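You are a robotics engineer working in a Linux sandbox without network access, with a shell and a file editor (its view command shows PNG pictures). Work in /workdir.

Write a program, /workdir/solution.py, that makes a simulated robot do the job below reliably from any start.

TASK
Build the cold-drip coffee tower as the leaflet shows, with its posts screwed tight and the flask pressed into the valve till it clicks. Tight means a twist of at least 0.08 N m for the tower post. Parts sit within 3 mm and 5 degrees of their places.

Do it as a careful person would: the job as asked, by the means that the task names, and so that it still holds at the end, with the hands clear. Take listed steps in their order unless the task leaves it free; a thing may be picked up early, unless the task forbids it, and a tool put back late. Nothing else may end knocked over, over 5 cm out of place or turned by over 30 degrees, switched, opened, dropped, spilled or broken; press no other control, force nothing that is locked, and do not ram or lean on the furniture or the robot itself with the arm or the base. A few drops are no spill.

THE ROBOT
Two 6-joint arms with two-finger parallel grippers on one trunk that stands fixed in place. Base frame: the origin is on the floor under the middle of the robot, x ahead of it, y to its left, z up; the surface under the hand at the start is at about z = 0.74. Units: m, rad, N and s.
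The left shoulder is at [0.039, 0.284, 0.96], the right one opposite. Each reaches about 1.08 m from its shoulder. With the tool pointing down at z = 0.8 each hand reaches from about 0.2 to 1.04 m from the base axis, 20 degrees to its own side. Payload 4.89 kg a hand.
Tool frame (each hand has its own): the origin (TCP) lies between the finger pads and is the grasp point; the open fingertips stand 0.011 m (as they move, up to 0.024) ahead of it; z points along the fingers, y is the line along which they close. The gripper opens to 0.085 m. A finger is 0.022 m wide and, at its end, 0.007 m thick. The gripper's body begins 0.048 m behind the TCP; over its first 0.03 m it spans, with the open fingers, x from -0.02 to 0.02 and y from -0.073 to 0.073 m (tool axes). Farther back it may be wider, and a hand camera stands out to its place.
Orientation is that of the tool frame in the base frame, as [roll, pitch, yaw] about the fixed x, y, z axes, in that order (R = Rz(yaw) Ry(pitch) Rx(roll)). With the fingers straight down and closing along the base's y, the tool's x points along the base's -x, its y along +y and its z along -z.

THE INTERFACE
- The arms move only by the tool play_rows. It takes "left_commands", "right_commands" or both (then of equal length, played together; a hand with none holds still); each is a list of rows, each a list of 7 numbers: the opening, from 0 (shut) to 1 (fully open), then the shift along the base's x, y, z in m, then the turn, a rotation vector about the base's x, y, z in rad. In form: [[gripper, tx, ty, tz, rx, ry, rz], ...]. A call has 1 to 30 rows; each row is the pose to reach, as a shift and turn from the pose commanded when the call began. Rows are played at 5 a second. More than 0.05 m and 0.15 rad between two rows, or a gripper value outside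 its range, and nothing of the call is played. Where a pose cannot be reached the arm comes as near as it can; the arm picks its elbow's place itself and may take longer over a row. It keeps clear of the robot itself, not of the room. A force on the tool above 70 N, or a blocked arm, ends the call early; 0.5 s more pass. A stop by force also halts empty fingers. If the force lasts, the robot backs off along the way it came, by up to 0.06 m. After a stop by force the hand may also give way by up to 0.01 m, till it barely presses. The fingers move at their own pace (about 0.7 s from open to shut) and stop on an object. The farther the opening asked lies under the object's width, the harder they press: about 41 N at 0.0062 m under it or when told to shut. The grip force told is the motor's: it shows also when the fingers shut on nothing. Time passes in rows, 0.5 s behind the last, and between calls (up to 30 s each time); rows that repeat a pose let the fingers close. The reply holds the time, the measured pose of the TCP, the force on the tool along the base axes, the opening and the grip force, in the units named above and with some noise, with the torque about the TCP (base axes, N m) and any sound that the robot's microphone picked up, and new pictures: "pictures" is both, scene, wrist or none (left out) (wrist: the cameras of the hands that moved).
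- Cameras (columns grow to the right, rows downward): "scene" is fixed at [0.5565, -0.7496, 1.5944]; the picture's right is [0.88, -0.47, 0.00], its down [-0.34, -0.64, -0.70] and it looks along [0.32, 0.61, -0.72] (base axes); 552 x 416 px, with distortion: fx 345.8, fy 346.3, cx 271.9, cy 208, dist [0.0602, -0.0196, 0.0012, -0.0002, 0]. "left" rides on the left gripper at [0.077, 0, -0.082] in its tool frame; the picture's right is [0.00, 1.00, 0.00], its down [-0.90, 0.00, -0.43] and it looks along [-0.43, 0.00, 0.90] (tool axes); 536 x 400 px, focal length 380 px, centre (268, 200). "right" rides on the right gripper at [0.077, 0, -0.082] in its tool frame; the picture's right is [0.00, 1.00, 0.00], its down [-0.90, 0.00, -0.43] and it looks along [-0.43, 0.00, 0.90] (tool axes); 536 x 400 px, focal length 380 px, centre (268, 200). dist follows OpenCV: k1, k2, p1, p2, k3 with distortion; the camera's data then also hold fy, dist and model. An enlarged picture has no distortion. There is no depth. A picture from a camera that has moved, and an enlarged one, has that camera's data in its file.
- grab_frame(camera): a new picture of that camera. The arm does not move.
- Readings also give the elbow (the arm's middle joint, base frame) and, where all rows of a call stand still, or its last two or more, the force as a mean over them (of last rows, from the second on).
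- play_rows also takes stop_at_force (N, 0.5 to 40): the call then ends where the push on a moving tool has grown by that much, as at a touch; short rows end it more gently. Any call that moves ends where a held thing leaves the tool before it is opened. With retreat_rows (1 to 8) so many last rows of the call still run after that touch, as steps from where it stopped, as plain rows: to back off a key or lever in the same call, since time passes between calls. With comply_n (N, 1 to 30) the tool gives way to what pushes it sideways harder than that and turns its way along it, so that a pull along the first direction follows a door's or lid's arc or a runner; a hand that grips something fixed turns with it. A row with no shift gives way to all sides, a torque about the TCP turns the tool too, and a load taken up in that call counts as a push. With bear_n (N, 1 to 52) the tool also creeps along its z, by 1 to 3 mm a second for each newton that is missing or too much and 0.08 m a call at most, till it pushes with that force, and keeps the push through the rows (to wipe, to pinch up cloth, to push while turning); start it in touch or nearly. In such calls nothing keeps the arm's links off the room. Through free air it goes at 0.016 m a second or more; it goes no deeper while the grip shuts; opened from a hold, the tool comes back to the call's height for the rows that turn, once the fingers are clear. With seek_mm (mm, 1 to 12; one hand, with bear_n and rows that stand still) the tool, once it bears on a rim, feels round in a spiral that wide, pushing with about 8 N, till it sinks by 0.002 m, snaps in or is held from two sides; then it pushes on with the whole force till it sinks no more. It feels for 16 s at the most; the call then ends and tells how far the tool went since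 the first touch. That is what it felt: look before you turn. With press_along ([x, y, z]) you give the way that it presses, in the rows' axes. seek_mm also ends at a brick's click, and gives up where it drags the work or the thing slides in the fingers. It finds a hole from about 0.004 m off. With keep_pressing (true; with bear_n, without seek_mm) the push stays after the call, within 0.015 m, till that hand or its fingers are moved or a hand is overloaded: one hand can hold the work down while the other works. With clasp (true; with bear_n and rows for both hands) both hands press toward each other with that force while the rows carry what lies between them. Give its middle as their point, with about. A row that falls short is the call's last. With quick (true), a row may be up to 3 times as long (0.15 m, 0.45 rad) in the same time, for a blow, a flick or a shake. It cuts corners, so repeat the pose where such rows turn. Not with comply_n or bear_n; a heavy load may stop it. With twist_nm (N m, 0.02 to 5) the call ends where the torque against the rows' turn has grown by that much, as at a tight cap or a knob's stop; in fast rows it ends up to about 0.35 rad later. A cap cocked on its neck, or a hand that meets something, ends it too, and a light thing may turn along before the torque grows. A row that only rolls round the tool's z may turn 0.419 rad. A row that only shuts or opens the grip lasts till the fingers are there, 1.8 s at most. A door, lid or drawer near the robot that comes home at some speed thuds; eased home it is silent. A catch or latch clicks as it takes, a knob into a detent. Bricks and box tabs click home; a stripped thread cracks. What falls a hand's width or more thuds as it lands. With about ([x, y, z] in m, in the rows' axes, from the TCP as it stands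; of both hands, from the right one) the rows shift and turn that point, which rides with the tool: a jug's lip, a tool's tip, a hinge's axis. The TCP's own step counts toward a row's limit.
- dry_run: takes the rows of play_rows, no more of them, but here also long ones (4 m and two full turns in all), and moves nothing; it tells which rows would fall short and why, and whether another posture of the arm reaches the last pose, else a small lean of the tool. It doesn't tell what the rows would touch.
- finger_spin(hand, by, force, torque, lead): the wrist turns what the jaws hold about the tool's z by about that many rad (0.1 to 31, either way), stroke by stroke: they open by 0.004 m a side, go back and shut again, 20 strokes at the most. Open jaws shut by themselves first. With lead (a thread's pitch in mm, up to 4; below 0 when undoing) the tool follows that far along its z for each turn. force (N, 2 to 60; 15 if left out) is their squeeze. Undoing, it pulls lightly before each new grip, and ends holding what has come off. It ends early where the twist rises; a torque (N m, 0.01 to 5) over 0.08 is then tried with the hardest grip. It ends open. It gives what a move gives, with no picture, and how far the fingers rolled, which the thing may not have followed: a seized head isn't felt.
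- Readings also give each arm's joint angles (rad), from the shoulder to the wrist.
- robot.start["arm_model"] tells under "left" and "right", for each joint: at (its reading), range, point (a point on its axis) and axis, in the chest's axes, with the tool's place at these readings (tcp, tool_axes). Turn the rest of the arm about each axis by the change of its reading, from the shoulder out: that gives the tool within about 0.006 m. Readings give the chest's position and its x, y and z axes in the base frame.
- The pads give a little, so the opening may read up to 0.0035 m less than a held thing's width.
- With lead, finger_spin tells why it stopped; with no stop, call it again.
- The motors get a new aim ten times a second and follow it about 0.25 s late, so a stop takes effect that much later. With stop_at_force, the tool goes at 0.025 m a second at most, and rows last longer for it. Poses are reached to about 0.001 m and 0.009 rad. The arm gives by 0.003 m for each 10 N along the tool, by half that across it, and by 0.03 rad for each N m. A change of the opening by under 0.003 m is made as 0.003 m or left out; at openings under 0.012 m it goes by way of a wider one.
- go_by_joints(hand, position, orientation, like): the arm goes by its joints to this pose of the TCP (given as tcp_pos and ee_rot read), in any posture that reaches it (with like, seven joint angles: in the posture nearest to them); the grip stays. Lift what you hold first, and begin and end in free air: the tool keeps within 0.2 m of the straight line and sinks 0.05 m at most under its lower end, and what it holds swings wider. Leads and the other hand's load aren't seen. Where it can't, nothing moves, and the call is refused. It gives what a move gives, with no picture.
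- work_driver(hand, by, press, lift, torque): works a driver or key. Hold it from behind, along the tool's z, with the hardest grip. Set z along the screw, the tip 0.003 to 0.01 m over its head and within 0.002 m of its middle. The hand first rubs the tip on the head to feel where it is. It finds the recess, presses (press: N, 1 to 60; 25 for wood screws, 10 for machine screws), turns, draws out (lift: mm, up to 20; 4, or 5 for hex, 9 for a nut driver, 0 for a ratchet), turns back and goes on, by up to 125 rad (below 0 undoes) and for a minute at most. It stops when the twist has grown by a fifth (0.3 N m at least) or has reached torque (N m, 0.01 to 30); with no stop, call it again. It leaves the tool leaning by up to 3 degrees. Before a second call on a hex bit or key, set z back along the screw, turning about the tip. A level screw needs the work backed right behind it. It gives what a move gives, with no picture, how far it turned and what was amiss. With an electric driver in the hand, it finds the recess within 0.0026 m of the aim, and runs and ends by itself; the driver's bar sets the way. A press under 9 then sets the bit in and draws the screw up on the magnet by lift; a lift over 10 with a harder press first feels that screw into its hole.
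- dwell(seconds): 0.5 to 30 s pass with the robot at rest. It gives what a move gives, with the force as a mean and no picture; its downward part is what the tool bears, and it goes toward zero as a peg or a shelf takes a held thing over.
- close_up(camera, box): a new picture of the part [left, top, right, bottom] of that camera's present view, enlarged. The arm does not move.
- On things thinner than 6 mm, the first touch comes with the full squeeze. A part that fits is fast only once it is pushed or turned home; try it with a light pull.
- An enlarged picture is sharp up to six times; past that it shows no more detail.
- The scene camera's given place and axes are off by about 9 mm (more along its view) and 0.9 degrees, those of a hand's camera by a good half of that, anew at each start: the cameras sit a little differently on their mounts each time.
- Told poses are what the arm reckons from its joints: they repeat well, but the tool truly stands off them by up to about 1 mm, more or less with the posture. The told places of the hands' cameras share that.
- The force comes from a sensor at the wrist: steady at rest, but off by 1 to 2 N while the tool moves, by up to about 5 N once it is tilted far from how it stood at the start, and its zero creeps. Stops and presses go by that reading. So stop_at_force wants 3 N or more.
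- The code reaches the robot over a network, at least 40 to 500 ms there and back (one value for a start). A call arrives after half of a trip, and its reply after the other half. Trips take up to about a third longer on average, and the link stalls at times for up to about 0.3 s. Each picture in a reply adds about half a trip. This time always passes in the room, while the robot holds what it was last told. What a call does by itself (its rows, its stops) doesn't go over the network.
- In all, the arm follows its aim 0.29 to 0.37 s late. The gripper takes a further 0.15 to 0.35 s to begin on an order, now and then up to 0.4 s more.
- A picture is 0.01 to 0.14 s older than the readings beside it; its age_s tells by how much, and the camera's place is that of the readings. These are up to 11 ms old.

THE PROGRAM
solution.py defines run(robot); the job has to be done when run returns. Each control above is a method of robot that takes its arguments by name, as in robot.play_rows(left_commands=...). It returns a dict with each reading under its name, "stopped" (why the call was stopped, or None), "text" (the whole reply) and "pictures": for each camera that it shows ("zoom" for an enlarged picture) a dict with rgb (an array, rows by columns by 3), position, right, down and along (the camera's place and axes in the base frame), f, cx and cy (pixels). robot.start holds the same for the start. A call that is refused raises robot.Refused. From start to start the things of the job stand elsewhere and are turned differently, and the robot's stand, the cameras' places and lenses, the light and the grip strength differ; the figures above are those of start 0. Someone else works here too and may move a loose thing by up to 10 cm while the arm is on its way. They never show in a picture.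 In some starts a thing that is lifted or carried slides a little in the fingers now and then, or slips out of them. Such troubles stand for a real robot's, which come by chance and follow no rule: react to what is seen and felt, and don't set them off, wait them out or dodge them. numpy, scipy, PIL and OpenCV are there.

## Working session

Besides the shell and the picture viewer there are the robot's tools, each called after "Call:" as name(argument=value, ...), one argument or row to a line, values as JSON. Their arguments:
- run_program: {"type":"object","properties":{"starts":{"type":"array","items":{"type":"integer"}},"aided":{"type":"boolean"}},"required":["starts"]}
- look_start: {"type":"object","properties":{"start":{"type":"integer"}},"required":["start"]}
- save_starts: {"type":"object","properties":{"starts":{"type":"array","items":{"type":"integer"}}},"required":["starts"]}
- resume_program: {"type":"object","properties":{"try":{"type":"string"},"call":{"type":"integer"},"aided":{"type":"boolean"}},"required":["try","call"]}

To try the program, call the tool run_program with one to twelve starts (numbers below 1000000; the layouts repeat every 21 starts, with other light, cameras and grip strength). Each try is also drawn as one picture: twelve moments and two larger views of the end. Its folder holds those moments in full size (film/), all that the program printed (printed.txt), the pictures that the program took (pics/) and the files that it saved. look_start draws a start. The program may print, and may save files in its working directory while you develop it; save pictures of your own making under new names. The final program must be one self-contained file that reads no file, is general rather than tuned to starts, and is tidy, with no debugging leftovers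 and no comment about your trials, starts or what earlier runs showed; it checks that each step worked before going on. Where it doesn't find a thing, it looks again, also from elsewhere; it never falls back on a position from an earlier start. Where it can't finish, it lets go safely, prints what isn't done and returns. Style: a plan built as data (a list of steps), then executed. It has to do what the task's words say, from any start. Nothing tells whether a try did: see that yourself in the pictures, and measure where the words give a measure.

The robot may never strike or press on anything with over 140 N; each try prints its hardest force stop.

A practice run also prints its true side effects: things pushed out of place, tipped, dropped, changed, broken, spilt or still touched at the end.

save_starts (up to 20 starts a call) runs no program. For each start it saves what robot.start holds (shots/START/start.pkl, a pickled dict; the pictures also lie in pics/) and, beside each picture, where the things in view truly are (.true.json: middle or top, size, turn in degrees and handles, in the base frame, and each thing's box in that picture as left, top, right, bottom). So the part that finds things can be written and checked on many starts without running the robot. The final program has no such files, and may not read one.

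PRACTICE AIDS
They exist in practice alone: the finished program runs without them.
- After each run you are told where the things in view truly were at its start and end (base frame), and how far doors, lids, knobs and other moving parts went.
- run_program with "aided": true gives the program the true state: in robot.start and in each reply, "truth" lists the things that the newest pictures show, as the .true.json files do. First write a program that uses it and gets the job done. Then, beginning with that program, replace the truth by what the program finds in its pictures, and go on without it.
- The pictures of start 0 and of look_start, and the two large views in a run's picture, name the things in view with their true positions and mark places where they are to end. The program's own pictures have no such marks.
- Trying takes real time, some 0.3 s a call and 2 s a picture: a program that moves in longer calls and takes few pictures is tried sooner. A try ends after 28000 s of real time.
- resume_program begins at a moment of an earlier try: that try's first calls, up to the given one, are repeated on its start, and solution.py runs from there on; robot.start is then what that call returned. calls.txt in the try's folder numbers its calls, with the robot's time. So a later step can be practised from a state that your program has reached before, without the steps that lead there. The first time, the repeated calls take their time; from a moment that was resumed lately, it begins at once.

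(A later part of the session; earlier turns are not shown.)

View /workdir/v/a.png

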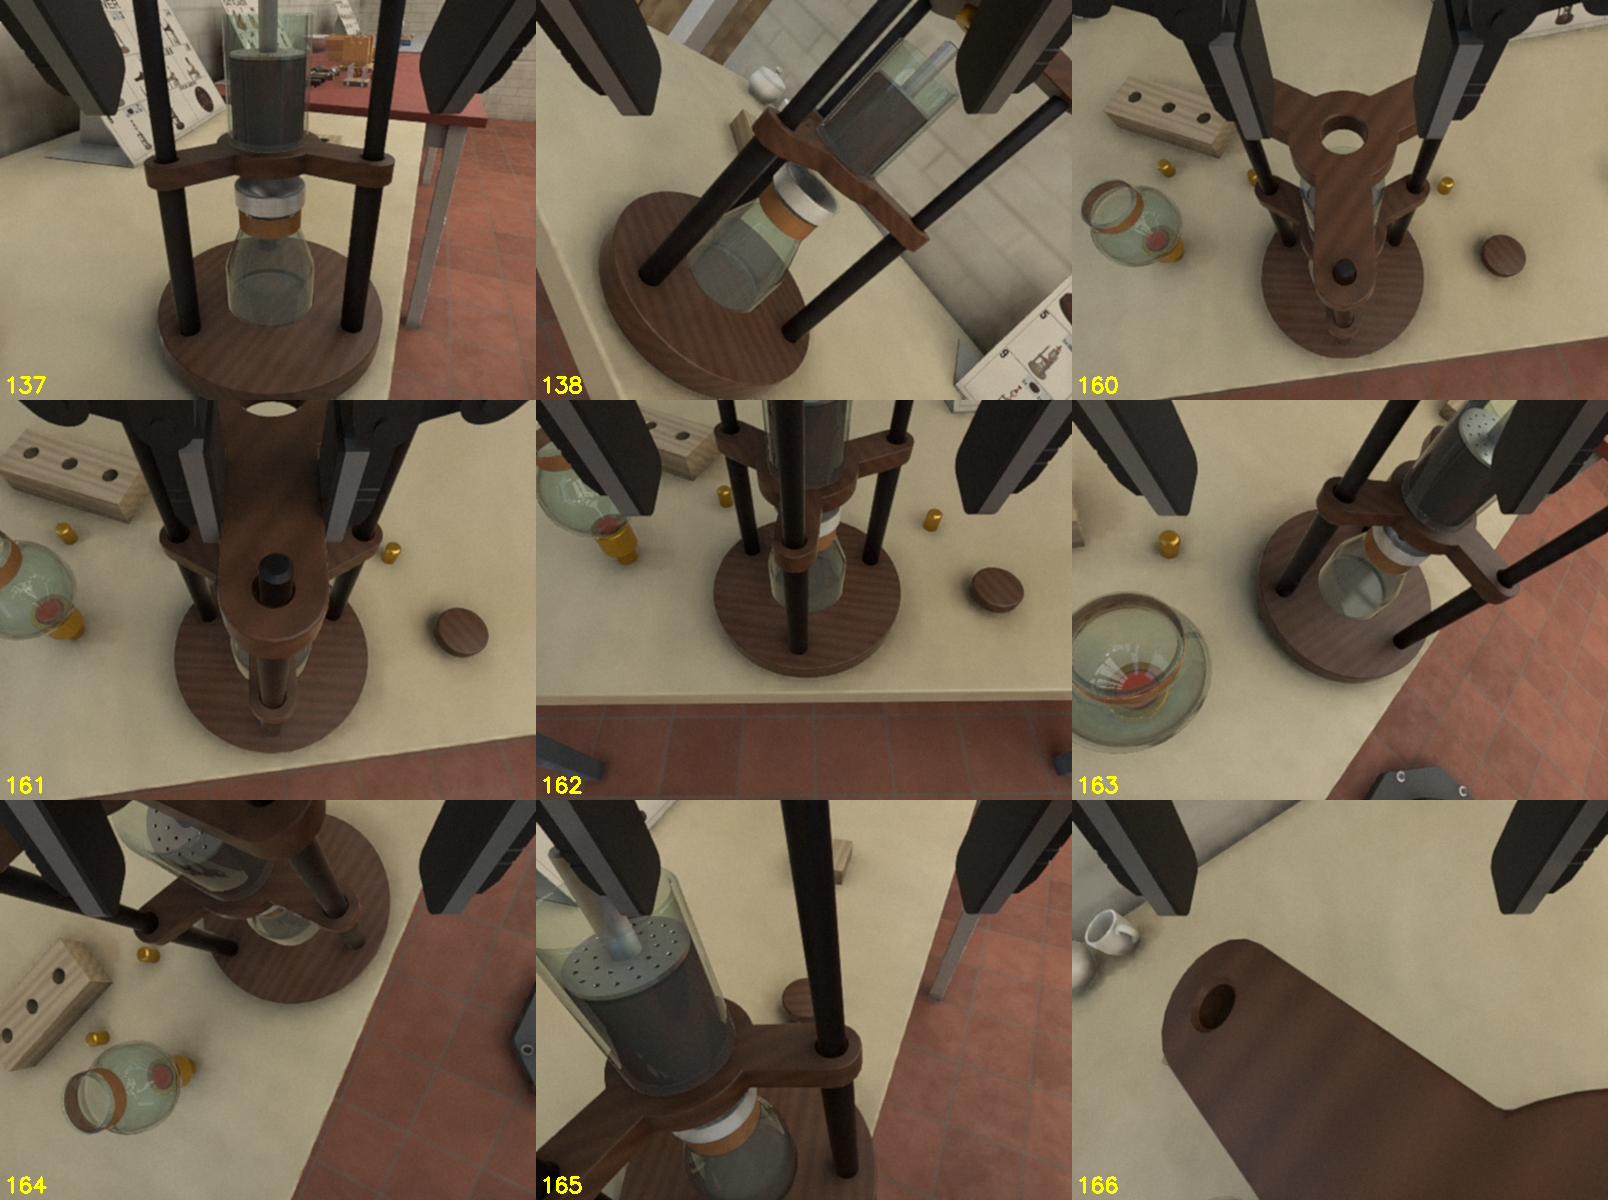

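```bash
cd /workdir; sed -n 1,150p src/b_robot_shape.py; cat src/f_bench.py
```

```text
# ---------------------------------------------------------------- the robot's shape and reach

SIDES = {'left': 1.0, 'right': -1.0}
SHOULDER = np.array([0.06, -0.42, 0.96])
UPPER_ARM, FOREARM, WRIST_ASIDE, WRIST_LINK, TOOL_LENGTH = 0.425, 0.392, 0.134, 0.100, 0.242
JOINT_LOW = np.array([-2.5, -1.2, 0.30, -0.9, 0.50, -2.88])
JOINT_HIGH = np.array([2.5, 1.8, 2.62, 4.6, 2.64, 2.88])
FULL_OPENING = 0.085
CAMERA = Pose(np.array([0.077, 0.0, -0.082]), pitched(np.arcsin(0.43)) @ yawed(np.pi / 2))
LINK_RADII = np.array([0.058] * 4 + [0.066] + [0.041] * 7)


def shoulder(side):
    return SHOULDER * [1, -SIDES[side], 1]


def posture(side, tools):
    """Joint angles (nan where out of reach) and the middles of the spheres that make up the links."""
    mirror = np.array([1.0, -SIDES[side], 1.0])
    R = tools.R * np.outer(mirror, mirror)
    z = R[:, :, 2]
    wrist = tools.p * mirror - TOOL_LENGTH * z - SHOULDER
    with np.errstate(invalid='ignore'):
        pan = np.arctan2(wrist[:, 1], wrist[:, 0]) - np.arcsin(WRIST_ASIDE / np.hypot(wrist[:, 0], wrist[:, 1]))
        ahead = np.stack([np.cos(pan), np.sin(pan), 0 * pan], 1)
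        aside = np.cross(UP, ahead)
        pitch = np.arctan2((z * ahead).sum(1), -z[:, 2])
        link = np.cos(pitch)[:, None] * ahead + np.sin(pitch)[:, None] * UP
        knuckle = wrist - WRIST_LINK * link
        out, high = (knuckle * ahead).sum(1), knuckle[:, 2]
        bend = np.arccos((out ** 2 + high ** 2 - UPPER_ARM ** 2 - FOREARM ** 2) / (2 * UPPER_ARM * FOREARM))
        lean = np.arctan2(out, high) - np.arctan2(FOREARM * np.sin(bend), UPPER_ARM + FOREARM * np.cos(bend))
        joints = np.stack([pan, lean, bend, lean + bend + pitch, np.arccos(np.clip((z * aside).sum(1), -1, 1)),
                           np.arctan2((link * R[:, :, 1]).sum(1), -(link * R[:, :, 0]).sum(1))], 1)
    elbow = UPPER_ARM * (np.sin(lean)[:, None] * ahead + np.cos(lean)[:, None] * UP) + 0.007 * aside
    end = knuckle - 0.127 * aside
    middles = [end + share * (elbow - end) for share in (0.12, 0.26, 0.42, 0.6)]
    middles += [end + offset * aside for offset in (0, 0.035, 0.07)]
    middles += [knuckle + offset * link for offset in (-0.025, 0.015, 0.055)] + [wrist, wrist - 0.025 * z]
    return joints, (np.stack(middles, 1) + SHOULDER) * mirror


def joint_slack(joints):
    return np.nan_to_num(np.minimum(joints - JOINT_LOW, JOINT_HIGH - joints).min(1), nan=-1.0)


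def fingertip(opening):
    """How far the fingertips stand ahead of the tool's origin."""
    return np.sqrt(0.05715 ** 2 - (opening / 2 - 0.0057) ** 2) - 0.0327


def hand_spheres(opening, closing=0.0):
    """Rows of x, y, z and radius in the tool's frame, with the fingers as long as they get in closing by so much."""
    half, tip = opening / 2 / MM, fingertip(opening - closing) / MM
    spheres = [(0, 0, z, 39) for z in (-135, -160, -190, -215)]
    spheres += [(0, y, z, 18) for y, z in ((0, -66), (-24, -88), (24, -88))] + [(0, y, -84, 12) for y in (-43, 43)]
    spheres += [(28 * np.cos(a), 28 * np.sin(a), -114, 10) for a in np.arange(0.4, 6.3, 0.785)]
    spheres += [(-46, y, z, 10) for y in (-10, 10) for z in (-92, -115)]
    spheres += [(80, 0, -103, 20), (55, 0, -116, 8)]
    for sign in (-1, 1):
        spheres += [(x, sign * (half + 3.5), tip - 3.5, 3.8) for x in (-7.5, 7.5)]
        spheres += [(x, sign * (half + 7), tip - back, 7) for x in (-4, 4) for back in (14, 30)]
        spheres += [(x, sign * (half + 10), tip - 46, 9) for x in (-8, 8)]
        low, high = np.array([half + 28, tip - 52]), np.array([58 + half / 7, -68 - half / 2.2])
        inner = np.linspace([12.7, -77], [half + 7, tip - 45], 4)
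        spheres += [(x, sign * y, z, 8) for y, z in (low, (low + high) / 2, high) for x in (-7, 7)]
        spheres += [(x, sign * y, z, 8) for y, z in inner[1:3] for x in (-11, 11)]
        y, z = (low + high + inner[0] + inner[3]) / 4
        spheres.append((0, sign * y, z, 12))
    return np.array(spheres, float) * MM


def padded(spheres, margin):
    """The hand with a margin around all that lies behind its pads."""
    return spheres + np.outer(spheres[:, 2] < -0.02, [0, 0, 0, margin])


def depth_outside(points, drums, far=0.1):
    """Distance of points, up to far, from the nearest cylinder (rows of middle, axis, radius and half length)."""
    flat = np.ascontiguousarray(points.reshape(-1, 3).T, np.float32)
    aside = drums[:, :3] - drums[:, :3].clip(flat.min(1, initial=9), flat.max(1, initial=-9))
    near = drums[norm(aside, axis=1) < far + norm(drums[:, 6:], axis=1)]
    middles, axes, radii, half_lengths = np.split(np.float32(near), [3, 6, 7], 1)
    along = axes @ flat - (middles * axes).sum(1, keepdims=True)
    squared = -2 * middles @ flat + (flat ** 2).sum(0) + (middles ** 2).sum(1, keepdims=True)
    out, over = np.sqrt(np.abs(squared - along ** 2)) - radii, np.abs(along) - half_lengths
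    depth = np.sqrt(np.maximum(out, 0) ** 2 + np.maximum(over, 0) ** 2) + np.minimum(np.maximum(out, over), 0)
    return depth.min(0, initial=far).reshape(points.shape[:-1])


@dataclass
class Space:
    """What an arm has to keep clear of, and the spheres that ride with its tool."""
    side: str
    drums: np.ndarray
    spheres: np.ndarray

    def clearance(self, tools):
        """The smallest gap at each of the poses; -1 where the arm can't take the pose."""
        joints, links = posture(self.side, tools)
        gaps = np.full(len(joints), -1.0)
        radii = np.r_[self.spheres[:, 3], LINK_RADII]
        usable = np.flatnonzero(joint_slack(joints) > 0)
        for part in np.array_split(usable, len(usable) // 40 + 1):
            hand = tools[part].place(self.spheres[:, :3])
            depth = np.hstack([np.minimum(depth_outside(points, self.drums), points[..., 2] - TABLE)
                               for points in (hand, links[part])])
            own = norm(hand[:, :, None] - links[part, None, :5], axis=-1) - self.spheres[:, 3:] - LINK_RADII[:5]
            gaps[part] = np.minimum((depth - radii).min(1), own.min((1, 2)))
        return gaps


# ---------------------------------------------------------------- routes

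ROOMY = 0.025


def straight(start, end, step=0.01):
    count = int(max(norm(end.p - start.p) / step, norm(turn_of(end.R @ start.R.T)) / 0.1)) + 2
    share = np.linspace(0, 1, count)[:, None]
    return Pose(start.p + share * (end.p - start.p), turn(share * turn_of(end.R @ start.R.T)) @ start.R)


def turnings(side, ends, loaded):
    """Pairs of turns that together take the tool from one end to the other. A load stays upright if it can."""
    change, joints = ends.R[1] @ ends.R[0].T, posture(side, ends)[0]
    natural = SIDES[side] * np.nan_to_num(np.diff(joints[:, 5] - joints[:, 0])[0])

    def twists(rotation, axis):
        angles = turn_of(rotation) @ axis + 2 * np.pi * np.arange(-1, 2)
        return np.outer(sorted(angles, key=lambda angle: abs(angle - natural)), axis)

    lean, swivel = turn_of(swing(change.T @ UP, UP)), turn_of(swing(*ends.axis))
    upright = [(lean, twist) for twist in twists(change @ turn(-lean), UP)]
    rolling = twists(turn(-swivel) @ change, -ends.axis[0])[0], swivel
    if not loaded:
        return [rolling, upright[0]]
    return [upright[0], rolling, upright[1]] if norm(lean) > 1 else upright[:1]


def find_route(space, start, goal, risk=None):
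    """A clear chain of tool poses. With a load, the risk tells how much each place counts for a metre of the way."""
    ends = stacked([start, goal])
    for turns in turnings(space.side, ends, bool(risk)):
        route = Roadmap(space, ends, turns).route(risk)
        if route:
            return route
    raise Trouble('no clear way for the %s arm' % space.side)


# ---------------------------------------------------------------- what is on the table

STOCK = [BASE, FULL_RACK, LARGE_HOLDER, SMALL_HOLDER, FLASK, CARAFE, CUP, LID, FUNNEL, SPREADER, VALVE,
         FINIAL, FINIAL, FINIAL, BLOCK]
LANDMARKS = (BASE, LARGE_HOLDER, SMALL_HOLDER, LID, FUNNEL, SPREADER, FINIAL)
GRID = np.stack(np.meshgrid(np.arange(0.4, 1.3, 0.005), np.arange(-0.95, 1.0, 0.005), [TABLE]), -1)[:, :, 0]


def stances(kind, fallen=False):
    """How a part is put out, and how else it may come to rest. The flask and the posts stand in their stands."""
    upright = kind.resting(0).shifted({FLASK: 0.0055, POST: 0.006}.get(kind, 0) * UP)
    return [upright] + [stance for stance in kind.stances if stance.tilt > 0.01 and (fallen or kind is FLASK)]


def largest_patch(cells):
    """The convex outline of the largest patch of grid cells."""
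    cells = cv2.morphologyEx(cells.astype(np.uint8), cv2.MORPH_OPEN, np.ones((3, 3)))
    _, labels, stats, _ = cv2.connectedComponentsWithStats(cells)
    if len(stats) < 2:
        return np.zeros((0, 2))
    hull = cv2.convexHull(GRID[labels == 1 + stats[1:, 4].argmax()][:, :2].astype(np.float32))
    return cv2.approxPolyDP(hull, 0.006, True)[:, 0].astype(float)


def outward(polygon):
    sides = np.roll(polygon, -1, 0) - polygon
    return sides[:, ::-1] * [1, -1] / norm(sides, axis=1)[:, None]


@dataclass
class Bench:
    """The things, the table's edge, and how often each arm and grip has led to trouble in the present step."""
    things: list = field(default_factory=list)
    edge: np.ndarray = None
    shunned: Counter = field(default_factory=Counter)

    def all(self, kind):
        return [thing for thing in self.things if thing.kind is kind]

    def present(self, *without):
        return [thing for thing in self.things if thing.state != 'lost' and thing not in without]

    def lost(self):
        return [thing for thing in self.things if thing.state == 'lost']

    def drums(self, *without):
        standing = [thing.drums() for thing in self.present(*without) if thing.state != 'held']
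        return np.vstack([np.zeros((0, 8))] + standing)

    def margin(self, points):
        """How far inside the table's edge the points are."""
        return ((self.edge * outward(self.edge)).sum(1) - points[..., :2] @ outward(self.edge).T).min(-1)

    def is_possible(self, kind, poses):
        """Which poses rest on the table or on a thing, clear of the leaflet. An upright flask stands in the block."""
        middles, skin = (poses @ Pose(kind.middle)).p, poses.place(kind.skin)
        resting = np.minimum(depth_outside(skin, self.drums()), skin[..., 2] - TABLE).min(1) < 0.012
        clear = [depth_outside(middles, leaflet.drums()) > 0.015 for leaflet in self.all(LEAFLET)]
        under = [norm((middles - flask.middle)[:, :2], axis=1) < 0.02
                 for flask in self.all(FLASK) if kind is BLOCK and flask.pose.tilt < 0.2]
        return np.all([resting, self.margin(middles) > 0] + clear + under, 0)

    def map_table(self, views):
        """Finds the table's edge, and the leaflet by its lower edge."""
        table, white = (np.array([view.sample(view.shade(colour), GRID) for view in in_true_colours(views)]) > 0.7
                        for colour in ('table', 'white'))
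        self.edge = largest_patch(table.any(0))
        if len(self.edge) < 3:
            raise Trouble('the table is not in view')
        paper = (white.sum(0) > 2 * (table & ~white).sum(0)) & (self.margin(GRID) > -0.1)
        paper = largest_patch(cv2.morphologyEx(paper.astype(np.uint8), cv2.MORPH_CLOSE, np.ones((4, 4))))
        if len(paper) > 2:
            side = np.argmax(norm(np.roll(paper, -1, 0) - paper, axis=1) * (outward(paper)[:, 0] < -0.85))
            frame = Pose(np.r_[paper[side], TABLE], yawed(bearing(-outward(paper)[side])))
            back, along = frame.R[:2, :2].T @ (paper - paper[side]).T
            middle = (along[back < 0.04].min() + along[back < 0.04].max()) / 2
            self.things = [thing for thing in self.things if thing.kind is not LEAFLET]
            self.things.append(Thing(LEAFLET, frame @ Pose(np.array([0, middle, 0])), 'fixed'))

    def missing(self):
        kinds = list(STOCK)
        for thing in self.things:
            if thing.kind not in (POST, LEAFLET):
                kinds.remove(FULL_RACK if thing.kind is RACK else thing.kind)
        return kinds

    def take_stock(self, views):
        """Adds the parts that these views show for the first time. The base tells roughly how the cameras sit."""
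        for kind in self.missing():
            search = Search(kind, views, self.present())
            thing = search.best(stances(kind), self.is_possible, least=0.1 if kind is BASE else 0.3)
            if thing and kind is FULL_RACK:
                self.things += [Thing(POST, thing.pose @ Pose(place)) for place in RACK_PLACES]
                self.things.append(Thing(RACK, thing.pose, 'fixed'))
            elif thing:
                self.things.append(Thing(kind, thing.pose, 'fixed' if kind is BLOCK else 'loose'))
            if kind is BASE:
                if not thing:
                    return
                self.calibrate(views, (16, 8, 4))
                search.refit(self.things[-1], stances(BASE))

    def calibrate(self, views, reaches=(8, 4, 2)):
        """Finds how the cameras sit on their mounts, from parts that they saw in several poses of the wrist."""
        bodies = [loose_body(thing) for thing in self.present() if thing.kind in LANDMARKS]
        fit(bodies, views, self.present(), reaches, list(dict.fromkeys(view.arm for view in views)))

    def refit(self, views):
        for thing in self.present(*self.all(LEAFLET)):
            Search(thing.kind, views, self.present(thing)).refit(thing, stances(thing.kind))

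    def search(self, thing, views):
        """Looks for a part anywhere in these views, also leaning or on top of others, and tells whether it's there."""
        kind, known = thing.kind, self.present(thing)
        fallen = kind is not BASE
        tops = {round(other.pose.place(other.kind.points)[:, 2].max() - TABLE, 2)
                for other in known if other.kind.sides or other.state == 'built' and other.kind is not POST}
        others = [kind.resting(tilt) for tilt in np.linspace(0, np.pi, 19)]
        others += [stance.shifted(top * UP) for stance in kind.stances for top in tops]
        found = Search(kind, views, known, fallen).best(stances(kind, fallen), self.is_possible, others * fallen)
        if found:
            thing.pose, thing.state = found.pose, 'loose'
        return bool(found)

    def review(self, thing, views):
        """Notes which of a fallen part's neighbours no longer fit their places."""
        for other in self.present(thing):
            ends = thing.pose.p, thing.pose.place(2 * thing.kind.middle)
            if other.state == 'loose' and self.gaps(ends[0], ends[1][None], other)[0] < 0.1:
                body = fit([loose_body(other)], views, self.present(), (8, 4, 2))
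                if body.marks > 40 and body.merit < 0.35:
                    other.state = 'lost'

    def risk(self, low):
        """For a route with a load: a fall does more harm from higher up, and near the table's edge."""
        return lambda places: 1 + 20 * (places[:, 2] - low) + 20 * np.maximum(0.15 - self.margin(places), 0)

    def ceiling(self, point):
        """How high a hand has to rise from this point to be out from between the posts."""
        posts = [post for post in self.all(POST) if post.state == 'built']
        among = posts and norm((point - self.all(BASE)[0].pose.p)[:2]) < BASE.radius + 0.01
        return TABLE + 0.35 if among else TABLE

    def gaps(self, starts, ends, thing):
        """How near the thing comes, seen from above, to each of some straight lines."""
        skin = thing.pose.place(thing.kind.skin)[:, None, :2]
        lines = (ends - starts)[..., :2]
        share = np.clip(((skin - starts[..., :2]) * lines).sum(-1) / ((lines ** 2).sum(-1) + 1e-9), 0, 1)
        return norm(skin - starts[..., :2] - share[..., None] * lines, axis=-1).min(0) - 0.003
```

```bash
cd /workdir; cat src/d_vision.py
```

```text
# ---------------------------------------------------------------- pictures

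# Lowest and highest log brightness, red less green and blue less green, each beside the table's own.
COLOURS = {
    'table': [(-0.55, 0.3), (-0.022, 0.022), (-0.045, 0.045)],
    'pine': [(-0.8, -0.12), (0.035, 0.1), (-0.12, 0.01)],
    'wood': [(-1.45, -0.45), (0.1, 0.3), (-0.12, 0.14)],
    'hole': [(-3.0, -0.95), (0.0, 0.45), (-0.2, 0.2)],
    'black': [(-3.0, -0.65), (-0.12, 0.06), (-0.05, 0.3)],
    'step': [(-3.0, -0.9), (-0.08, 0.08), (-0.05, 0.25)],
    'grounds': [(-1.4, -0.65), (-0.02, 0.16), (-0.03, 0.12)],
    'glass': [(-0.65, -0.06), (-0.14, -0.04), (-0.08, 0.05)],
    'tan': [(-1.0, -0.15), (0.1, 0.33), (-0.35, -0.06)],
    'red': [(-1.1, -0.2), (0.36, 1.0), (-0.2, 0.1)],
    'brass': [(-1.6, 0.2), (0.05, 0.45), (-1.6, -0.35)],
    'white': [(-0.4, 0.7), (-0.09, -0.02), (0.08, 0.18)],
    'steel': [(-0.6, 0.7), (-0.1, -0.01), (0.08, 0.24)],
}
COLOUR_BLUR = np.float32([0.15, 0.02, 0.03])
CONTRAST = np.array([[1 / 3, 1 / 3, 1 / 3], [2, -2, 0], [0, -1.5, 1.5]]).T


def likeness(tones, colour):
    low, high = np.float32(COLOURS[colour]).T
    return np.exp(-((np.maximum(0, np.maximum(low - tones, tones - high)) / COLOUR_BLUR) ** 2).sum(-1))


def tones_of(rgb):
    red, green, blue = np.moveaxis(np.log(rgb + 8), -1, 0)
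    return np.stack([(red + green + blue) / 3, red - green, blue - green], -1)


def sampled(image, pixels):
    return cv2.remap(image, np.float32(pixels), None, cv2.INTER_LINEAR, borderMode=cv2.BORDER_REPLICATE)


class View:
    """A picture of a hand camera, with its colours told beside the table's. A dazzled camera tells only outlines."""

    def __init__(self, arm, picture):
        self.arm, self.tool, self.width = arm, arm.pose, arm.width
        self.focal, self.centre = picture['f'], np.array([picture['cx'], picture['cy']]) - 0.5
        self.size = np.array(picture['rgb'].shape[1::-1])
        self.rgb = cv2.GaussianBlur(picture['rgb'].astype(np.float32), (0, 0), 0.7)
        tones, self.shades = tones_of(self.rgb), {}
        if arm.table_tint is None:
            arm.table_tint = np.median(tones[90:280, 130:-130, 1:], axis=(0, 1))
            arm.dazzled = np.median(self.rgb[90:280, 130:-130].max(-1)) > 243
        bare = (np.abs(tones[..., 1:] - arm.table_tint) < [0.035, 0.06]).all(-1) & (tones[..., 0] > 4.2)
        self.table = np.median(tones[bare][::7], 0) if bare.sum() > 15000 else np.float32([4.9, *arm.table_tint])

    @property
    def camera(self):
        return self.tool @ self.arm.mount

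    @cached_property
    def unblocked(self):
        pixels = np.indices(self.size // 4).T.reshape(-1, 2) * 4 + 1.5
        free = self.shows(self.camera.p + self.rays(pixels)).reshape(self.size[::-1] // 4)
        return cv2.resize(free.astype(np.float32), tuple(self.size)) > 0.9

    def shade(self, colour):
        """How much each pixel is like the colour."""
        if colour not in self.shades:
            match = likeness(tones_of(self.rgb) - self.table, colour) * self.unblocked
            self.shades[colour] = cv2.convertScaleAbs(match, alpha=255)
        return self.shades[colour] / np.float32(255)

    def project(self, points):
        local = self.camera.inverse().place(points)
        return self.focal * local[:, :2] / np.maximum(local[:, 2:], 1e-3) + self.centre

    def sample(self, image, points):
        columns, rows = self.project(points.reshape(-1, 3)).round().clip(0, self.size - 1).astype(int).T
        return image[rows, columns].reshape(points.shape[:-1] + image.shape[2:]).astype(np.float32)

    def rays(self, pixels):
        return np.c_[(pixels - self.centre) / self.focal, np.ones(len(pixels))] @ self.camera.R.T

    def at_height(self, pixels, z):
        rays, eye = self.rays(pixels), self.camera.p
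        return eye + rays * (z - eye[2]) / np.minimum(rays[:, 2:], -1e-3)

    def shows(self, points):
        """Which points lie inside the picture and not behind the fingers."""
        pixels = self.project(points)
        inside = (pixels > 4).all(1) & (pixels < self.size - 5).all(1)
        eye = self.arm.mount.p
        rays = self.tool.inverse().place(points) - eye
        across = np.abs(rays[:, 0]).clip(1e-6)
        leave = np.minimum((fingertip(self.width) + 0.003 - eye[2]) / rays[:, 2].clip(1e-6), (eye[0] + 0.013) / across)
        first, last = eye + rays * ((eye[0] - 0.013) / across)[:, None], eye + rays * np.minimum(leave, 1)[:, None]
        blocked = (last[:, 0] < 0.013) & (np.abs(last[:, 1]) > self.width / 2 - 0.0015)
        return inside & ~(blocked & (np.abs(first[:, 1]) < self.width / 2 + 0.014 + 0.7 * np.abs(first[:, 2] - 0.02)))

    def lacks(self, thing):
        """Whether the table shows bare where the thing should be."""
        bare = [self.sample(self.shade('table'), points) * (1 - self.sample(self.shade(colour), points))
                for colour, probes in thing.kind.probes.items() for points in [thing.pose.place(probes)]]
        return np.concatenate(bare).mean() > 0.65 and not self.arm.dazzled

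    def hulls(self, things):
        """The outline of each solid in view, by its corners as points of the part and as pixels."""
        found, eye = [], self.camera.inverse()
        for thing in things:
            for solid in thing.kind.solids:
                local = (eye @ thing.pose).place(solid.points)
                ahead = local[:, 2] > 0.025
                pixels = self.focal * local[ahead, :2] / local[ahead, 2:] + self.centre
                if len(pixels) > 2 and (pixels.max(0) > 0).all() and (pixels.min(0) < self.size).all():
                    corners = cv2.convexHull(pixels.astype(np.float32), returnPoints=False)[:, 0]
                    found.append((thing, solid, solid.points[ahead][corners], pixels[corners]))
        return found

    def cover(self, hulls, grow):
        mask = np.zeros(self.size[::-1], np.uint8)
        for *_, pixels in hulls:
            cv2.fillConvexPoly(mask, (pixels * 8).round().astype(np.int32), 1, shift=3)
        return cv2.dilate(mask, np.ones((2 * grow + 1,) * 2)) > 0

    def outline(self, thing, hulls):
        """Points of the part on its visible outline, with their normals and colours."""
        hulls = [hull for hull in hulls if hull[1].colour]
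        for _, solid, corners, pixels in [hull for hull in hulls if hull[0] is thing]:
            sides = np.roll(pixels, -1, 0) - pixels
            ends = np.r_[0, np.cumsum(norm(sides, axis=1))]
            along = np.linspace(1e-6, ends[-1], int(np.clip(ends[-1] / 4, 20, 200)), endpoint=False)
            side = np.searchsorted(ends, along) - 1
            share = ((along - ends[side]) / (ends[side + 1] - ends[side]))[:, None]
            points = corners[side] * (1 - share) + np.roll(corners, -1, 0)[side] * share
            placed = thing.pose.place(points)
            spots, clear = self.project(placed), self.shows(placed)
            for other, piece, _, border in hulls:
                own = other is thing and (piece is solid or piece.colour == 'tan')
                if own or piece.colour in ('hole', 'step', 'glass'):
                    continue
                over = overlapped(spots, border)
                if piece.colour != solid.colour and over.any():
                    over &= placed[:, 2] < other.pose.place(piece.points)[:, 2].max() - 0.001
                clear &= ~over
            if clear.any():
                normals = sides[side, ::-1] * [1, -1] / norm(sides[side], axis=1)[:, None]
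                yield points[clear], normals[clear], solid.colour

    def edges(self, spots, normals, colour, reach):
        """Where the colour ends along each normal, how clear that edge is, and how well its colour fits."""
        offsets = np.arange(-reach - 3, reach + 3.1, 0.5)
        across = np.array([-1, 0, 1])[:, None, None, None] * (normals[:, None, ::-1] * [1, -1])
        grid = spots[:, None] + offsets[:, None] * normals[:, None] + across
        rgb = np.mean([sampled(self.rgb, lines) for lines in grid], 0)
        change = gaussian_filter1d(rgb, 1.0, axis=1, order=1) / (rgb.mean((1, 2), keepdims=True) + 8)
        slope = norm(change @ CONTRAST, axis=2)
        match = likeness(tones_of(rgb) - self.table, colour)
        ending = np.maximum(match[:, 1:-11], match[:, 3:-9]) * (1 - 0.6 * match[:, 10:-2])
        ending = np.maximum(ending, 0.5 * self.arm.dazzled)
        peak = (slope[:, 6:-6] >= slope[:, 5:-7]) & (slope[:, 6:-6] >= slope[:, 7:-5])
        merit = peak * np.sqrt(slope[:, 6:-6]) * (0.15 + ending) / (1 + 0.5 * (offsets[6:-6] / reach) ** 2)
        best, rows = merit.argmax(1), np.arange(len(spots))
        before, here, after = (slope[rows, best + k] for k in (5, 6, 7))
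        found = offsets[best + 6] + 0.25 * np.clip((before - after) / (before + after - 2 * here - 1e-9), -2, 2)
        clarity = peak[rows, best] * np.minimum(here / 0.02, 1)
        return spots + found[:, None] * normals, clarity, 0.15 + 0.85 * ending[rows, best]


def in_true_colours(views):
    return [view for view in views if not view.arm.dazzled] or views


def overlapped(spots, border, margin=2.0):
    """Which pixels lie in or close to a convex polygon."""
    if (spots.min(0) > border.max(0) + margin).any() or (spots.max(0) < border.min(0) - margin).any():
        return np.zeros(len(spots), bool)
    normals = (np.roll(border, -1, 0) - border)[:, ::-1] * [1, -1]
    normals /= norm(normals, axis=1)[:, None] + 1e-9
    return (spots @ normals.T - (border * normals).sum(1)).max(1) < margin


# ---------------------------------------------------------------- fitting parts to their outlines

FIRM = 1e-6
ANY_WAY = [0.02, 0.02, 0.005, 0.15, 0.15, 0.15]
MOUNT_SPREAD = [0.004] * 3 + [0.007] * 3


@dataclass
class Body:
    """Things that move as one, by about the spread: a shift and a turn in the frame `about`."""
    things: list
    spread: list
    about: Pose
    marks: int = 0
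    support: float = 0
    snugness: float = 0

    @property
    def found(self):
        """Enough of its outline was in view, and lay on edges of the right colour."""
        return self.marks >= 12 and self.support > 0.3

    @property
    def merit(self):
        """How well the outline fits, also where glass or a mirroring side has taken on another colour."""
        return (self.support + self.snugness) / 2 * (self.marks >= 12)


def loose_body(thing):
    """A part that can slide and turn on the table."""
    round_and_upright = not thing.kind.sides and abs(thing.pose.axis[2]) > 0.9999
    return Body([thing], [0.02, 0.02, FIRM, FIRM, FIRM, FIRM if round_and_upright else 0.25], Pose(thing.middle))


def fit(bodies, views, others=(), reaches=(8, 4, 2), arms=()):
    """Moves the bodies, and the cameras of these arms on their mounts, till outlines and edges agree."""
    everything = {*others, *(thing for body in bodies for thing in body.things)}
    prior = np.ravel([body.spread for body in bodies] + [MOUNT_SPREAD] * len(arms)) ** -2.0
    moved = np.zeros(len(prior))
    for reach in reaches:
        marks = []
        for view in views:
            hulls = view.hulls(everything)
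            marks += [(index, view, thing, points, normals,
                       *view.edges(view.project(thing.pose.place(points)), normals, colour, reach))
                      for index, body in enumerate(bodies) for thing in body.things
                      for points, normals, colour in view.outline(thing, hulls)]
        for scale in (reach, reach / 2, reach / 3, reach / 4):
            curve, pull, hits = np.diag(prior), prior * moved, [[] for _ in bodies]
            for index, view, thing, points, normals, edges, clarity, hue in marks:
                misses, slopes = misfit(view, thing.pose.place(points), normals, edges, bodies[index].about)
                blocks = [index] + [len(bodies) + k for k, arm in enumerate(arms) if arm is view.arm]
                unknowns = (6 * np.array(blocks)[:, None] + np.arange(6)).ravel()
                slopes, weights = slopes[:, :len(unknowns)], clarity * hue / (1 + (misses / scale) ** 2)
                curve[np.ix_(unknowns, unknowns)] += slopes.T @ (slopes * weights[:, None])
                pull[unknowns] += slopes.T @ (weights * misses)
                supported = (np.abs(misses) < 1.5) & (clarity * hue > 0.35)
                hits[index].extend(np.c_[supported, (np.abs(misses) < 1) * clarity])
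            step = -np.linalg.solve(curve, pull)
            moved += step
            changes = [Pose(change[:3], turn(change[3:])) for change in step.reshape(-1, 6)]
            for body, change, hit in zip(bodies, changes, hits):
                body.marks, (body.support, body.snugness) = len(hit), np.mean(hit or [(0, 0)], 0)
                for thing in body.things:
                    thing.pose = body.about @ change @ body.about.inverse() @ thing.pose
            for arm, change in zip(arms, changes[len(bodies):]):
                arm.mount = arm.mount @ change
    return bodies[0]


def misfit(view, placed, normals, edges, about):
    """The pixels by which the points miss their edges, and how that changes as they or the camera move."""
    camera = view.camera
    local = camera.inverse().place(placed)
    flat = local[:, :2] / local[:, 2:]
    slope = np.c_[normals, -(normals * flat).sum(1)] * view.focal / local[:, 2:]
    pull = slope @ camera.R.T @ about.R
    misses = ((view.focal * flat + view.centre - edges) * normals).sum(1)
    return misses, np.c_[pull, np.cross(about.inverse().place(placed), pull), -slope, -np.cross(local, slope)]


# ---------------------------------------------------------------- watching a part in the fingers

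class Imprint:
    """The contrast across the outline of a part just taken. It stays the same as long as the part stays put."""

    def __init__(self, view, hold, kind):
        thing = Thing(kind, view.tool @ hold)
        marks = list(view.outline(thing, view.hulls([thing])))
        points, normals = (np.vstack([mark[k] for mark in marks]) for k in (0, 1))
        self.points, self.normals = (values[::len(values) // 120 + 1] for values in (points, normals))
        self.hold, self.first, self.agreement = hold, next(self.profiles(view, stacked([hold]))), 1

    @property
    def is_lost(self):
        return self.agreement < 0.2

    def profiles(self, view, holds):
        spots = view.project((view.tool @ holds).place(self.points).reshape(-1, 3)).reshape(len(holds.p), -1, 1, 2)
        tones, across = np.log(view.rgb + 20) @ np.float32(CONTRAST), np.arange(-7, 8)[:, None] * self.normals[:, None]
        for places in spots:
            strips = sampled(tones, places + across)
            steps = np.sqrt(norm(strips[:, 2:] - strips[:, :-2], axis=-1))
            steps -= steps.mean(1, keepdims=True)
            steps /= norm(steps, axis=1, keepdims=True) + 0.2
            yield steps.ravel() / (norm(steps) + 1e-9)

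    def match(self, view, holds):
        """How alike the picture is for each hold, made a little less by its distance from the last one."""
        some = self.points[::10]
        distances = norm(holds.place(some) - self.hold.place(some), axis=-1).mean(1)
        return np.array([profile @ self.first for profile in self.profiles(view, holds)]) - 8 * distances

    def follow(self, view):
        """The part's move in the tool's frame since the last picture: a slide down and a swing about the pads."""
        before, self.agreement = self.hold, self.match(view, stacked([self.hold]))[0]
        if self.agreement < 0.7:
            pads, random = (fingertip(view.width) - 0.008) * UP, np.random.default_rng(0)
            slides, angles = combinations(np.arange(0, 0.024, 0.0008), np.arange(-60, 61) * 0.005)
            holds = Pose(pads - slides[:, None] * view.tool.R[2] * [1, 0, 1], pitched(angles)) @ before.shifted(-pads)
            for scale in (0.0008, 0.0005, 0.0003, 0.0002):
                best = holds[np.argsort(-self.match(view, holds))[:6].repeat(50)]
                moves = random.normal(0, scale, (300, 3)) * (np.arange(300) % 50 > 0)[:, None]
                holds = Pose(pads + moves * [1, 0, 1], pitched(10 * moves[:, 1])) @ best.shifted(-pads)
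            scores = self.match(view, holds)
            if scores.max() > max(self.agreement + 0.07, 0.25):
                self.hold, self.agreement = holds[scores.argmax()], scores.max()
        return self.hold @ before.inverse()


# ---------------------------------------------------------------- searching for parts

WAYS = np.array([level(angle) for angle in np.arange(12) * np.pi / 6])


class Search:
    """Weighs where the colours that the known things leave unexplained speak for a kind of part."""

    def __init__(self, kind, views, known, fallen=False):
        self.kind, self.views, self.known, self.fallen = kind, views, known, fallen
        self.colours, self.probes = list(kind.probes), list(kind.probes.values())
        self.maps = {view: self.weigh_pixels(view) for view in in_true_colours(views)}
        self.random = np.random.default_rng(len(known) + len(views))

    def weigh_pixels(self, view):
        """Layers: the evidence for each colour, whether it counts, whether it's free, whether it's in view."""
        hulls = view.hulls(self.known)
        covered, explained = view.cover(hulls, 3), np.zeros(view.size[::-1], bool)
        for colour in {solid.colour for _, solid, *_ in hulls} - {None, 'step'}:
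            of_colour = [hull for hull in hulls if hull[1].colour == colour]
            explained |= view.cover(of_colour, 3) & (view.shade(colour) > 0.1)
        any_own = np.max([view.shade(colour) for colour in self.colours], 0)
        counts = view.unblocked & (~covered | ~explained & (any_own > 0.5))
        evidence = [counts * (np.maximum(view.shade(colour), 0.6 * any_own) - view.shade('table') * (1 - any_own))
                    for colour in self.colours]
        free = np.maximum(np.maximum(view.shade('table'), view.shade('pine')), covered & view.unblocked)
        return np.dstack(evidence + [counts, free, view.unblocked]).astype(np.float16)

    def summed(self, points):
        return sum(view.sample(layers, points) for view, layers in self.maps.items()).mean(1)

    def evidence(self, poses):
        """From -1 for bare table to 1 for the part's own colours, and how many views' worth speak of it."""
        sums = [self.summed(poses.place(probes))[:, [layer, -3]] for layer, probes in enumerate(self.probes)]
        total, count = np.average(sums, 0, [len(probes) for probes in self.probes]).T
        return total / (count + 1e-6), count

    def score(self, poses):
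        """The evidence, made less by few views and by a place that isn't surrounded by the table."""
        skin = poses.place(self.kind.skin)
        middle = skin.mean(1, keepdims=True)
        around = middle + WAYS * (((skin - middle) @ WAYS.T).max(1)[..., None] + 0.02)
        free, whole = self.summed(around * [1, 1, 0] + TABLE * UP)[:, -2:].T
        value, count = self.evidence(poses)
        return value * count / (count + 0.5) * np.minimum(1, 0.1 + 1.5 * free / (whole + 0.1))

    def guesses(self, stances):
        """Poses that put some point of the part on some pixel of its colour, small patches included."""
        count, random = max(500, 6000 * self.fallen // len(self.maps) // len(self.probes)), self.random
        for view, layers in self.maps.items():
            for layer, probes in enumerate(self.probes):
                likely = cv2.erode((layers[..., layer] > 0.7).astype(np.uint8), np.ones((2, 2)))
                _, labels, stats, _ = cv2.connectedComponentsWithStats(likely)
                rows, columns = np.nonzero(likely & (stats[labels, 4] > 12))
                if len(rows):
                    chances = stats[labels[rows, columns], 4] ** -0.7
                    pixels = random.choice(np.c_[columns, rows], count, p=chances / chances.sum())
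                    spins = Pose(np.zeros(3)).spun(random.uniform(0, 2 * np.pi, count))
                    poses = spins @ stacked(stances)[random.integers(len(stances), size=count)]
                    points = (poses @ Pose(random.choice(probes, count))).p
                    yield poses.shifted(view.at_height(pixels, points[:, 2:]) - points)

    def polish(self, thing):
        """Tries ever smaller moves on the table, or in all ways for a fallen part, and keeps the best."""
        size = max(self.kind.radius, self.kind.height / 2)
        for scale in (0.012, 0.008, 0.006, 0.004, 0.003, 0.002):
            shifts, turns, slides = self.random.normal(0, scale, (3, 150, 3)) * (np.arange(150) > 0)[:, None]
            shifts = shifts * [1, 1, self.fallen / 2] + slides[:, :1] * thing.pose.axis * [1, 1, 0] * size / 0.04
            turns = turns * [self.fallen / 2, self.fallen / 2, 1.5] / size
            poses = Pose(thing.middle + shifts, turn(turns)) @ thing.pose.shifted(-thing.middle)
            thing.pose = poses[self.score(poses).argmax()]

    def refit(self, thing, stances):
        """Fits the outline, in one of the stances if that does about as well as a free pose."""
        if self.kind.sides:
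            fit([loose_body(thing)], self.views, self.known, (12, 6))
            poses = thing.pose.spun(np.linspace(-np.pi, np.pi, 120) / self.kind.sides)
            thing.pose = poses[gaussian_filter1d(self.evidence(poses)[0], 2, mode='wrap').argmax()]
        if not self.fallen and thing.pose.tilt < 0.01:
            return fit([loose_body(thing)], self.views, self.known)
        free = fit([Body([thing], ANY_WAY, Pose(thing.middle))], self.views, self.known, (12, 8, 4, 2))
        pose, gap = thing.settled(stances)
        rest = Thing(self.kind, pose)
        body = fit([loose_body(rest)], self.views, self.known, (6, 4, 2))
        if body.support < free.support * (0.75 if gap < 0.006 else 1):
            return replace(free, support=0.85 * free.support)
        thing.pose = rest.pose
        return body

    def candidates(self, stances, is_possible):
        """Rough poses, the likeliest first. A fallen part is also tried end for end."""
        batches = list(self.guesses(stances)) or [stacked(stances)]
        scores = np.concatenate([self.score(batch) for batch in batches])
        poses = Pose(np.vstack([batch.p for batch in batches]), np.vstack([batch.R for batch in batches]))
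        poses = poses[np.argsort(-scores)[:600]]
        middles, scores = (poses @ Pose(self.kind.middle)).p, self.score(poses) * is_possible(self.kind, poses)
        while scores.max() > 0.1:
            first = scores.argmax()
            thing = Thing(self.kind, poses[first])
            self.polish(thing)
            yield scores[first], thing.pose
            if self.fallen and not self.kind.sides:
                yield scores[first], thing.pose @ Pose(self.kind.height * UP, FINGERS_DOWN)
            scores[(norm(middles - middles[first], axis=1) < 0.02) & (poses.axis @ poses.axis[first] > 0.9)] = 0

    def best(self, stances, is_possible, others=(), least=0.3):
        """The part that fits best, in one of the stances or else near one of the other poses. None if none fits."""
        best, merit = None, 0
        for rough, pose in islice(self.candidates(stances * 3 + list(others), is_possible), 12 if self.fallen else 5):
            if rough < 0.8 * merit:
                break
            thing = Thing(self.kind, pose)
            body = self.refit(thing, stances)
            score = self.score(stacked([thing.pose]))[0] * is_possible(self.kind, stacked([thing.pose]))[0]
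            STATE.get('tell') and print('   cand', round(rough, 2), thing.middle, np.degrees(thing.pose.tilt).round(), 'score %.2f support %.2f' % (score, body.support), body.marks)  # DEV
            if body.marks >= 12 and body.support > least and score > 0.25 and score * body.support > merit:
                best, merit = thing, score * body.support
        return best
```

```bash
cd /workdir; ls v/*.py; ls -d runs/03[2-9]* | tr '\n' ' '; grep -h -B3 'askew in' runs/0{33,34,35,36,37,39,40}*/log.txt | grep -e stands -e askew -e true-est | cut -c1-160; grep -h stands runs/0{36,37,39,40}*/log.txt | awk '{print $3}' | sort -n | head -30 | tr '\n' ' '
```

```text
v/blk.py
v/br.py
v/c.py
v/cam.py
v/crop.py
v/d19.py
v/dbg.py
v/dry_tw.py
v/dry_un.py
v/drytw.py
v/dz.py
v/dz2.py
v/e.py
v/e1.py
v/e2.py
v/e3.py
v/e4.py
v/e5.py
v/e6.py
v/fall2.py
v/fb.py
v/final_032.py
v/final_038.py
v/ft.py
v/fun.py
v/g1.py
v/g2.py
v/kick.py
v/lk.py
v/loc.py
v/look116.py
v/p.py
v/pr.py
v/r.py
v/resume.py
v/rt.py
v/sh.py
v/st.py
v/t.py
v/t48.py
v/track.py
v/tweak31.py
v/tweak33.py
v/tweak37.py
v/tweak40.py
runs/032_start20 runs/032_start43 runs/032_start44 runs/032_start46 runs/032_start48 runs/032_start50 runs/032_start53 runs/032_start55 runs/032_start56 runs/032_start59 runs/036_start44 runs/036_start48 runs/036_start50 runs/036_start59 runs/036_start60 runs/036_start61 runs/036_start62 runs/036_start67 runs/036_start70 runs/036_start74 runs/037_start67 runs/038_start84 runs/038_start85 runs/038_start87 runs/038_start89 runs/038_start93 runs/038_start94 runs/038_start96 runs/038_start97 runs/038_start98 runs/038_start99 runs/039_start93 467/139     true-est *flask [ 1.4  0.6 -1.8] t66 sprea [ 2.2  0.3 -0.5] t0
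467/139   stands 0.51 [3.4 -0.4 -2.9] 0.51 0.52 0.43 0.53 0.29
469/139 TROUBLE the flask sat askew in the fingers 
94/32     true-est *post [-0.2  0.8 -0.5] t0
94/32   stands 0.61 [6.6 -0.9 4.6] 0.00 0.56 0.00 0.61 0.32
96/32 TROUBLE the post sat askew in the fingers 
236/67     true-est *large [-30.2   3.8  -0. ] t0
236/67   stands 0.13 [-0.1 0.4 0.0] 0.13 0.14 0.15 0.16 0.18
238/67 TROUBLE the large holder sat askew in the fingers 
577/161     true-est *small [ 0.9 -1.3 -0. ] t0
577/161   stands 0.00 [0.0 -0.0 -0.0] 0.00 0.00 0.00 0.00 0.00
579/161 TROUBLE the small holder sat askew in the fingers 
0.00 0.13 0.34 0.37 0.39 0.39 0.39 0.43 0.43 0.44 0.45 0.45 0.45 0.46 0.47 0.47 0.48 0.48 0.48 0.49 0.49 0.49 0.50 0.51 0.51 0.51 0.51 0.52 0.52 0.52 grep: runs/033*/log.txt: No such file or directory
grep: runs/034*/log.txt: No such file or directory
grep: runs/035*/log.txt: No such file or directory
```

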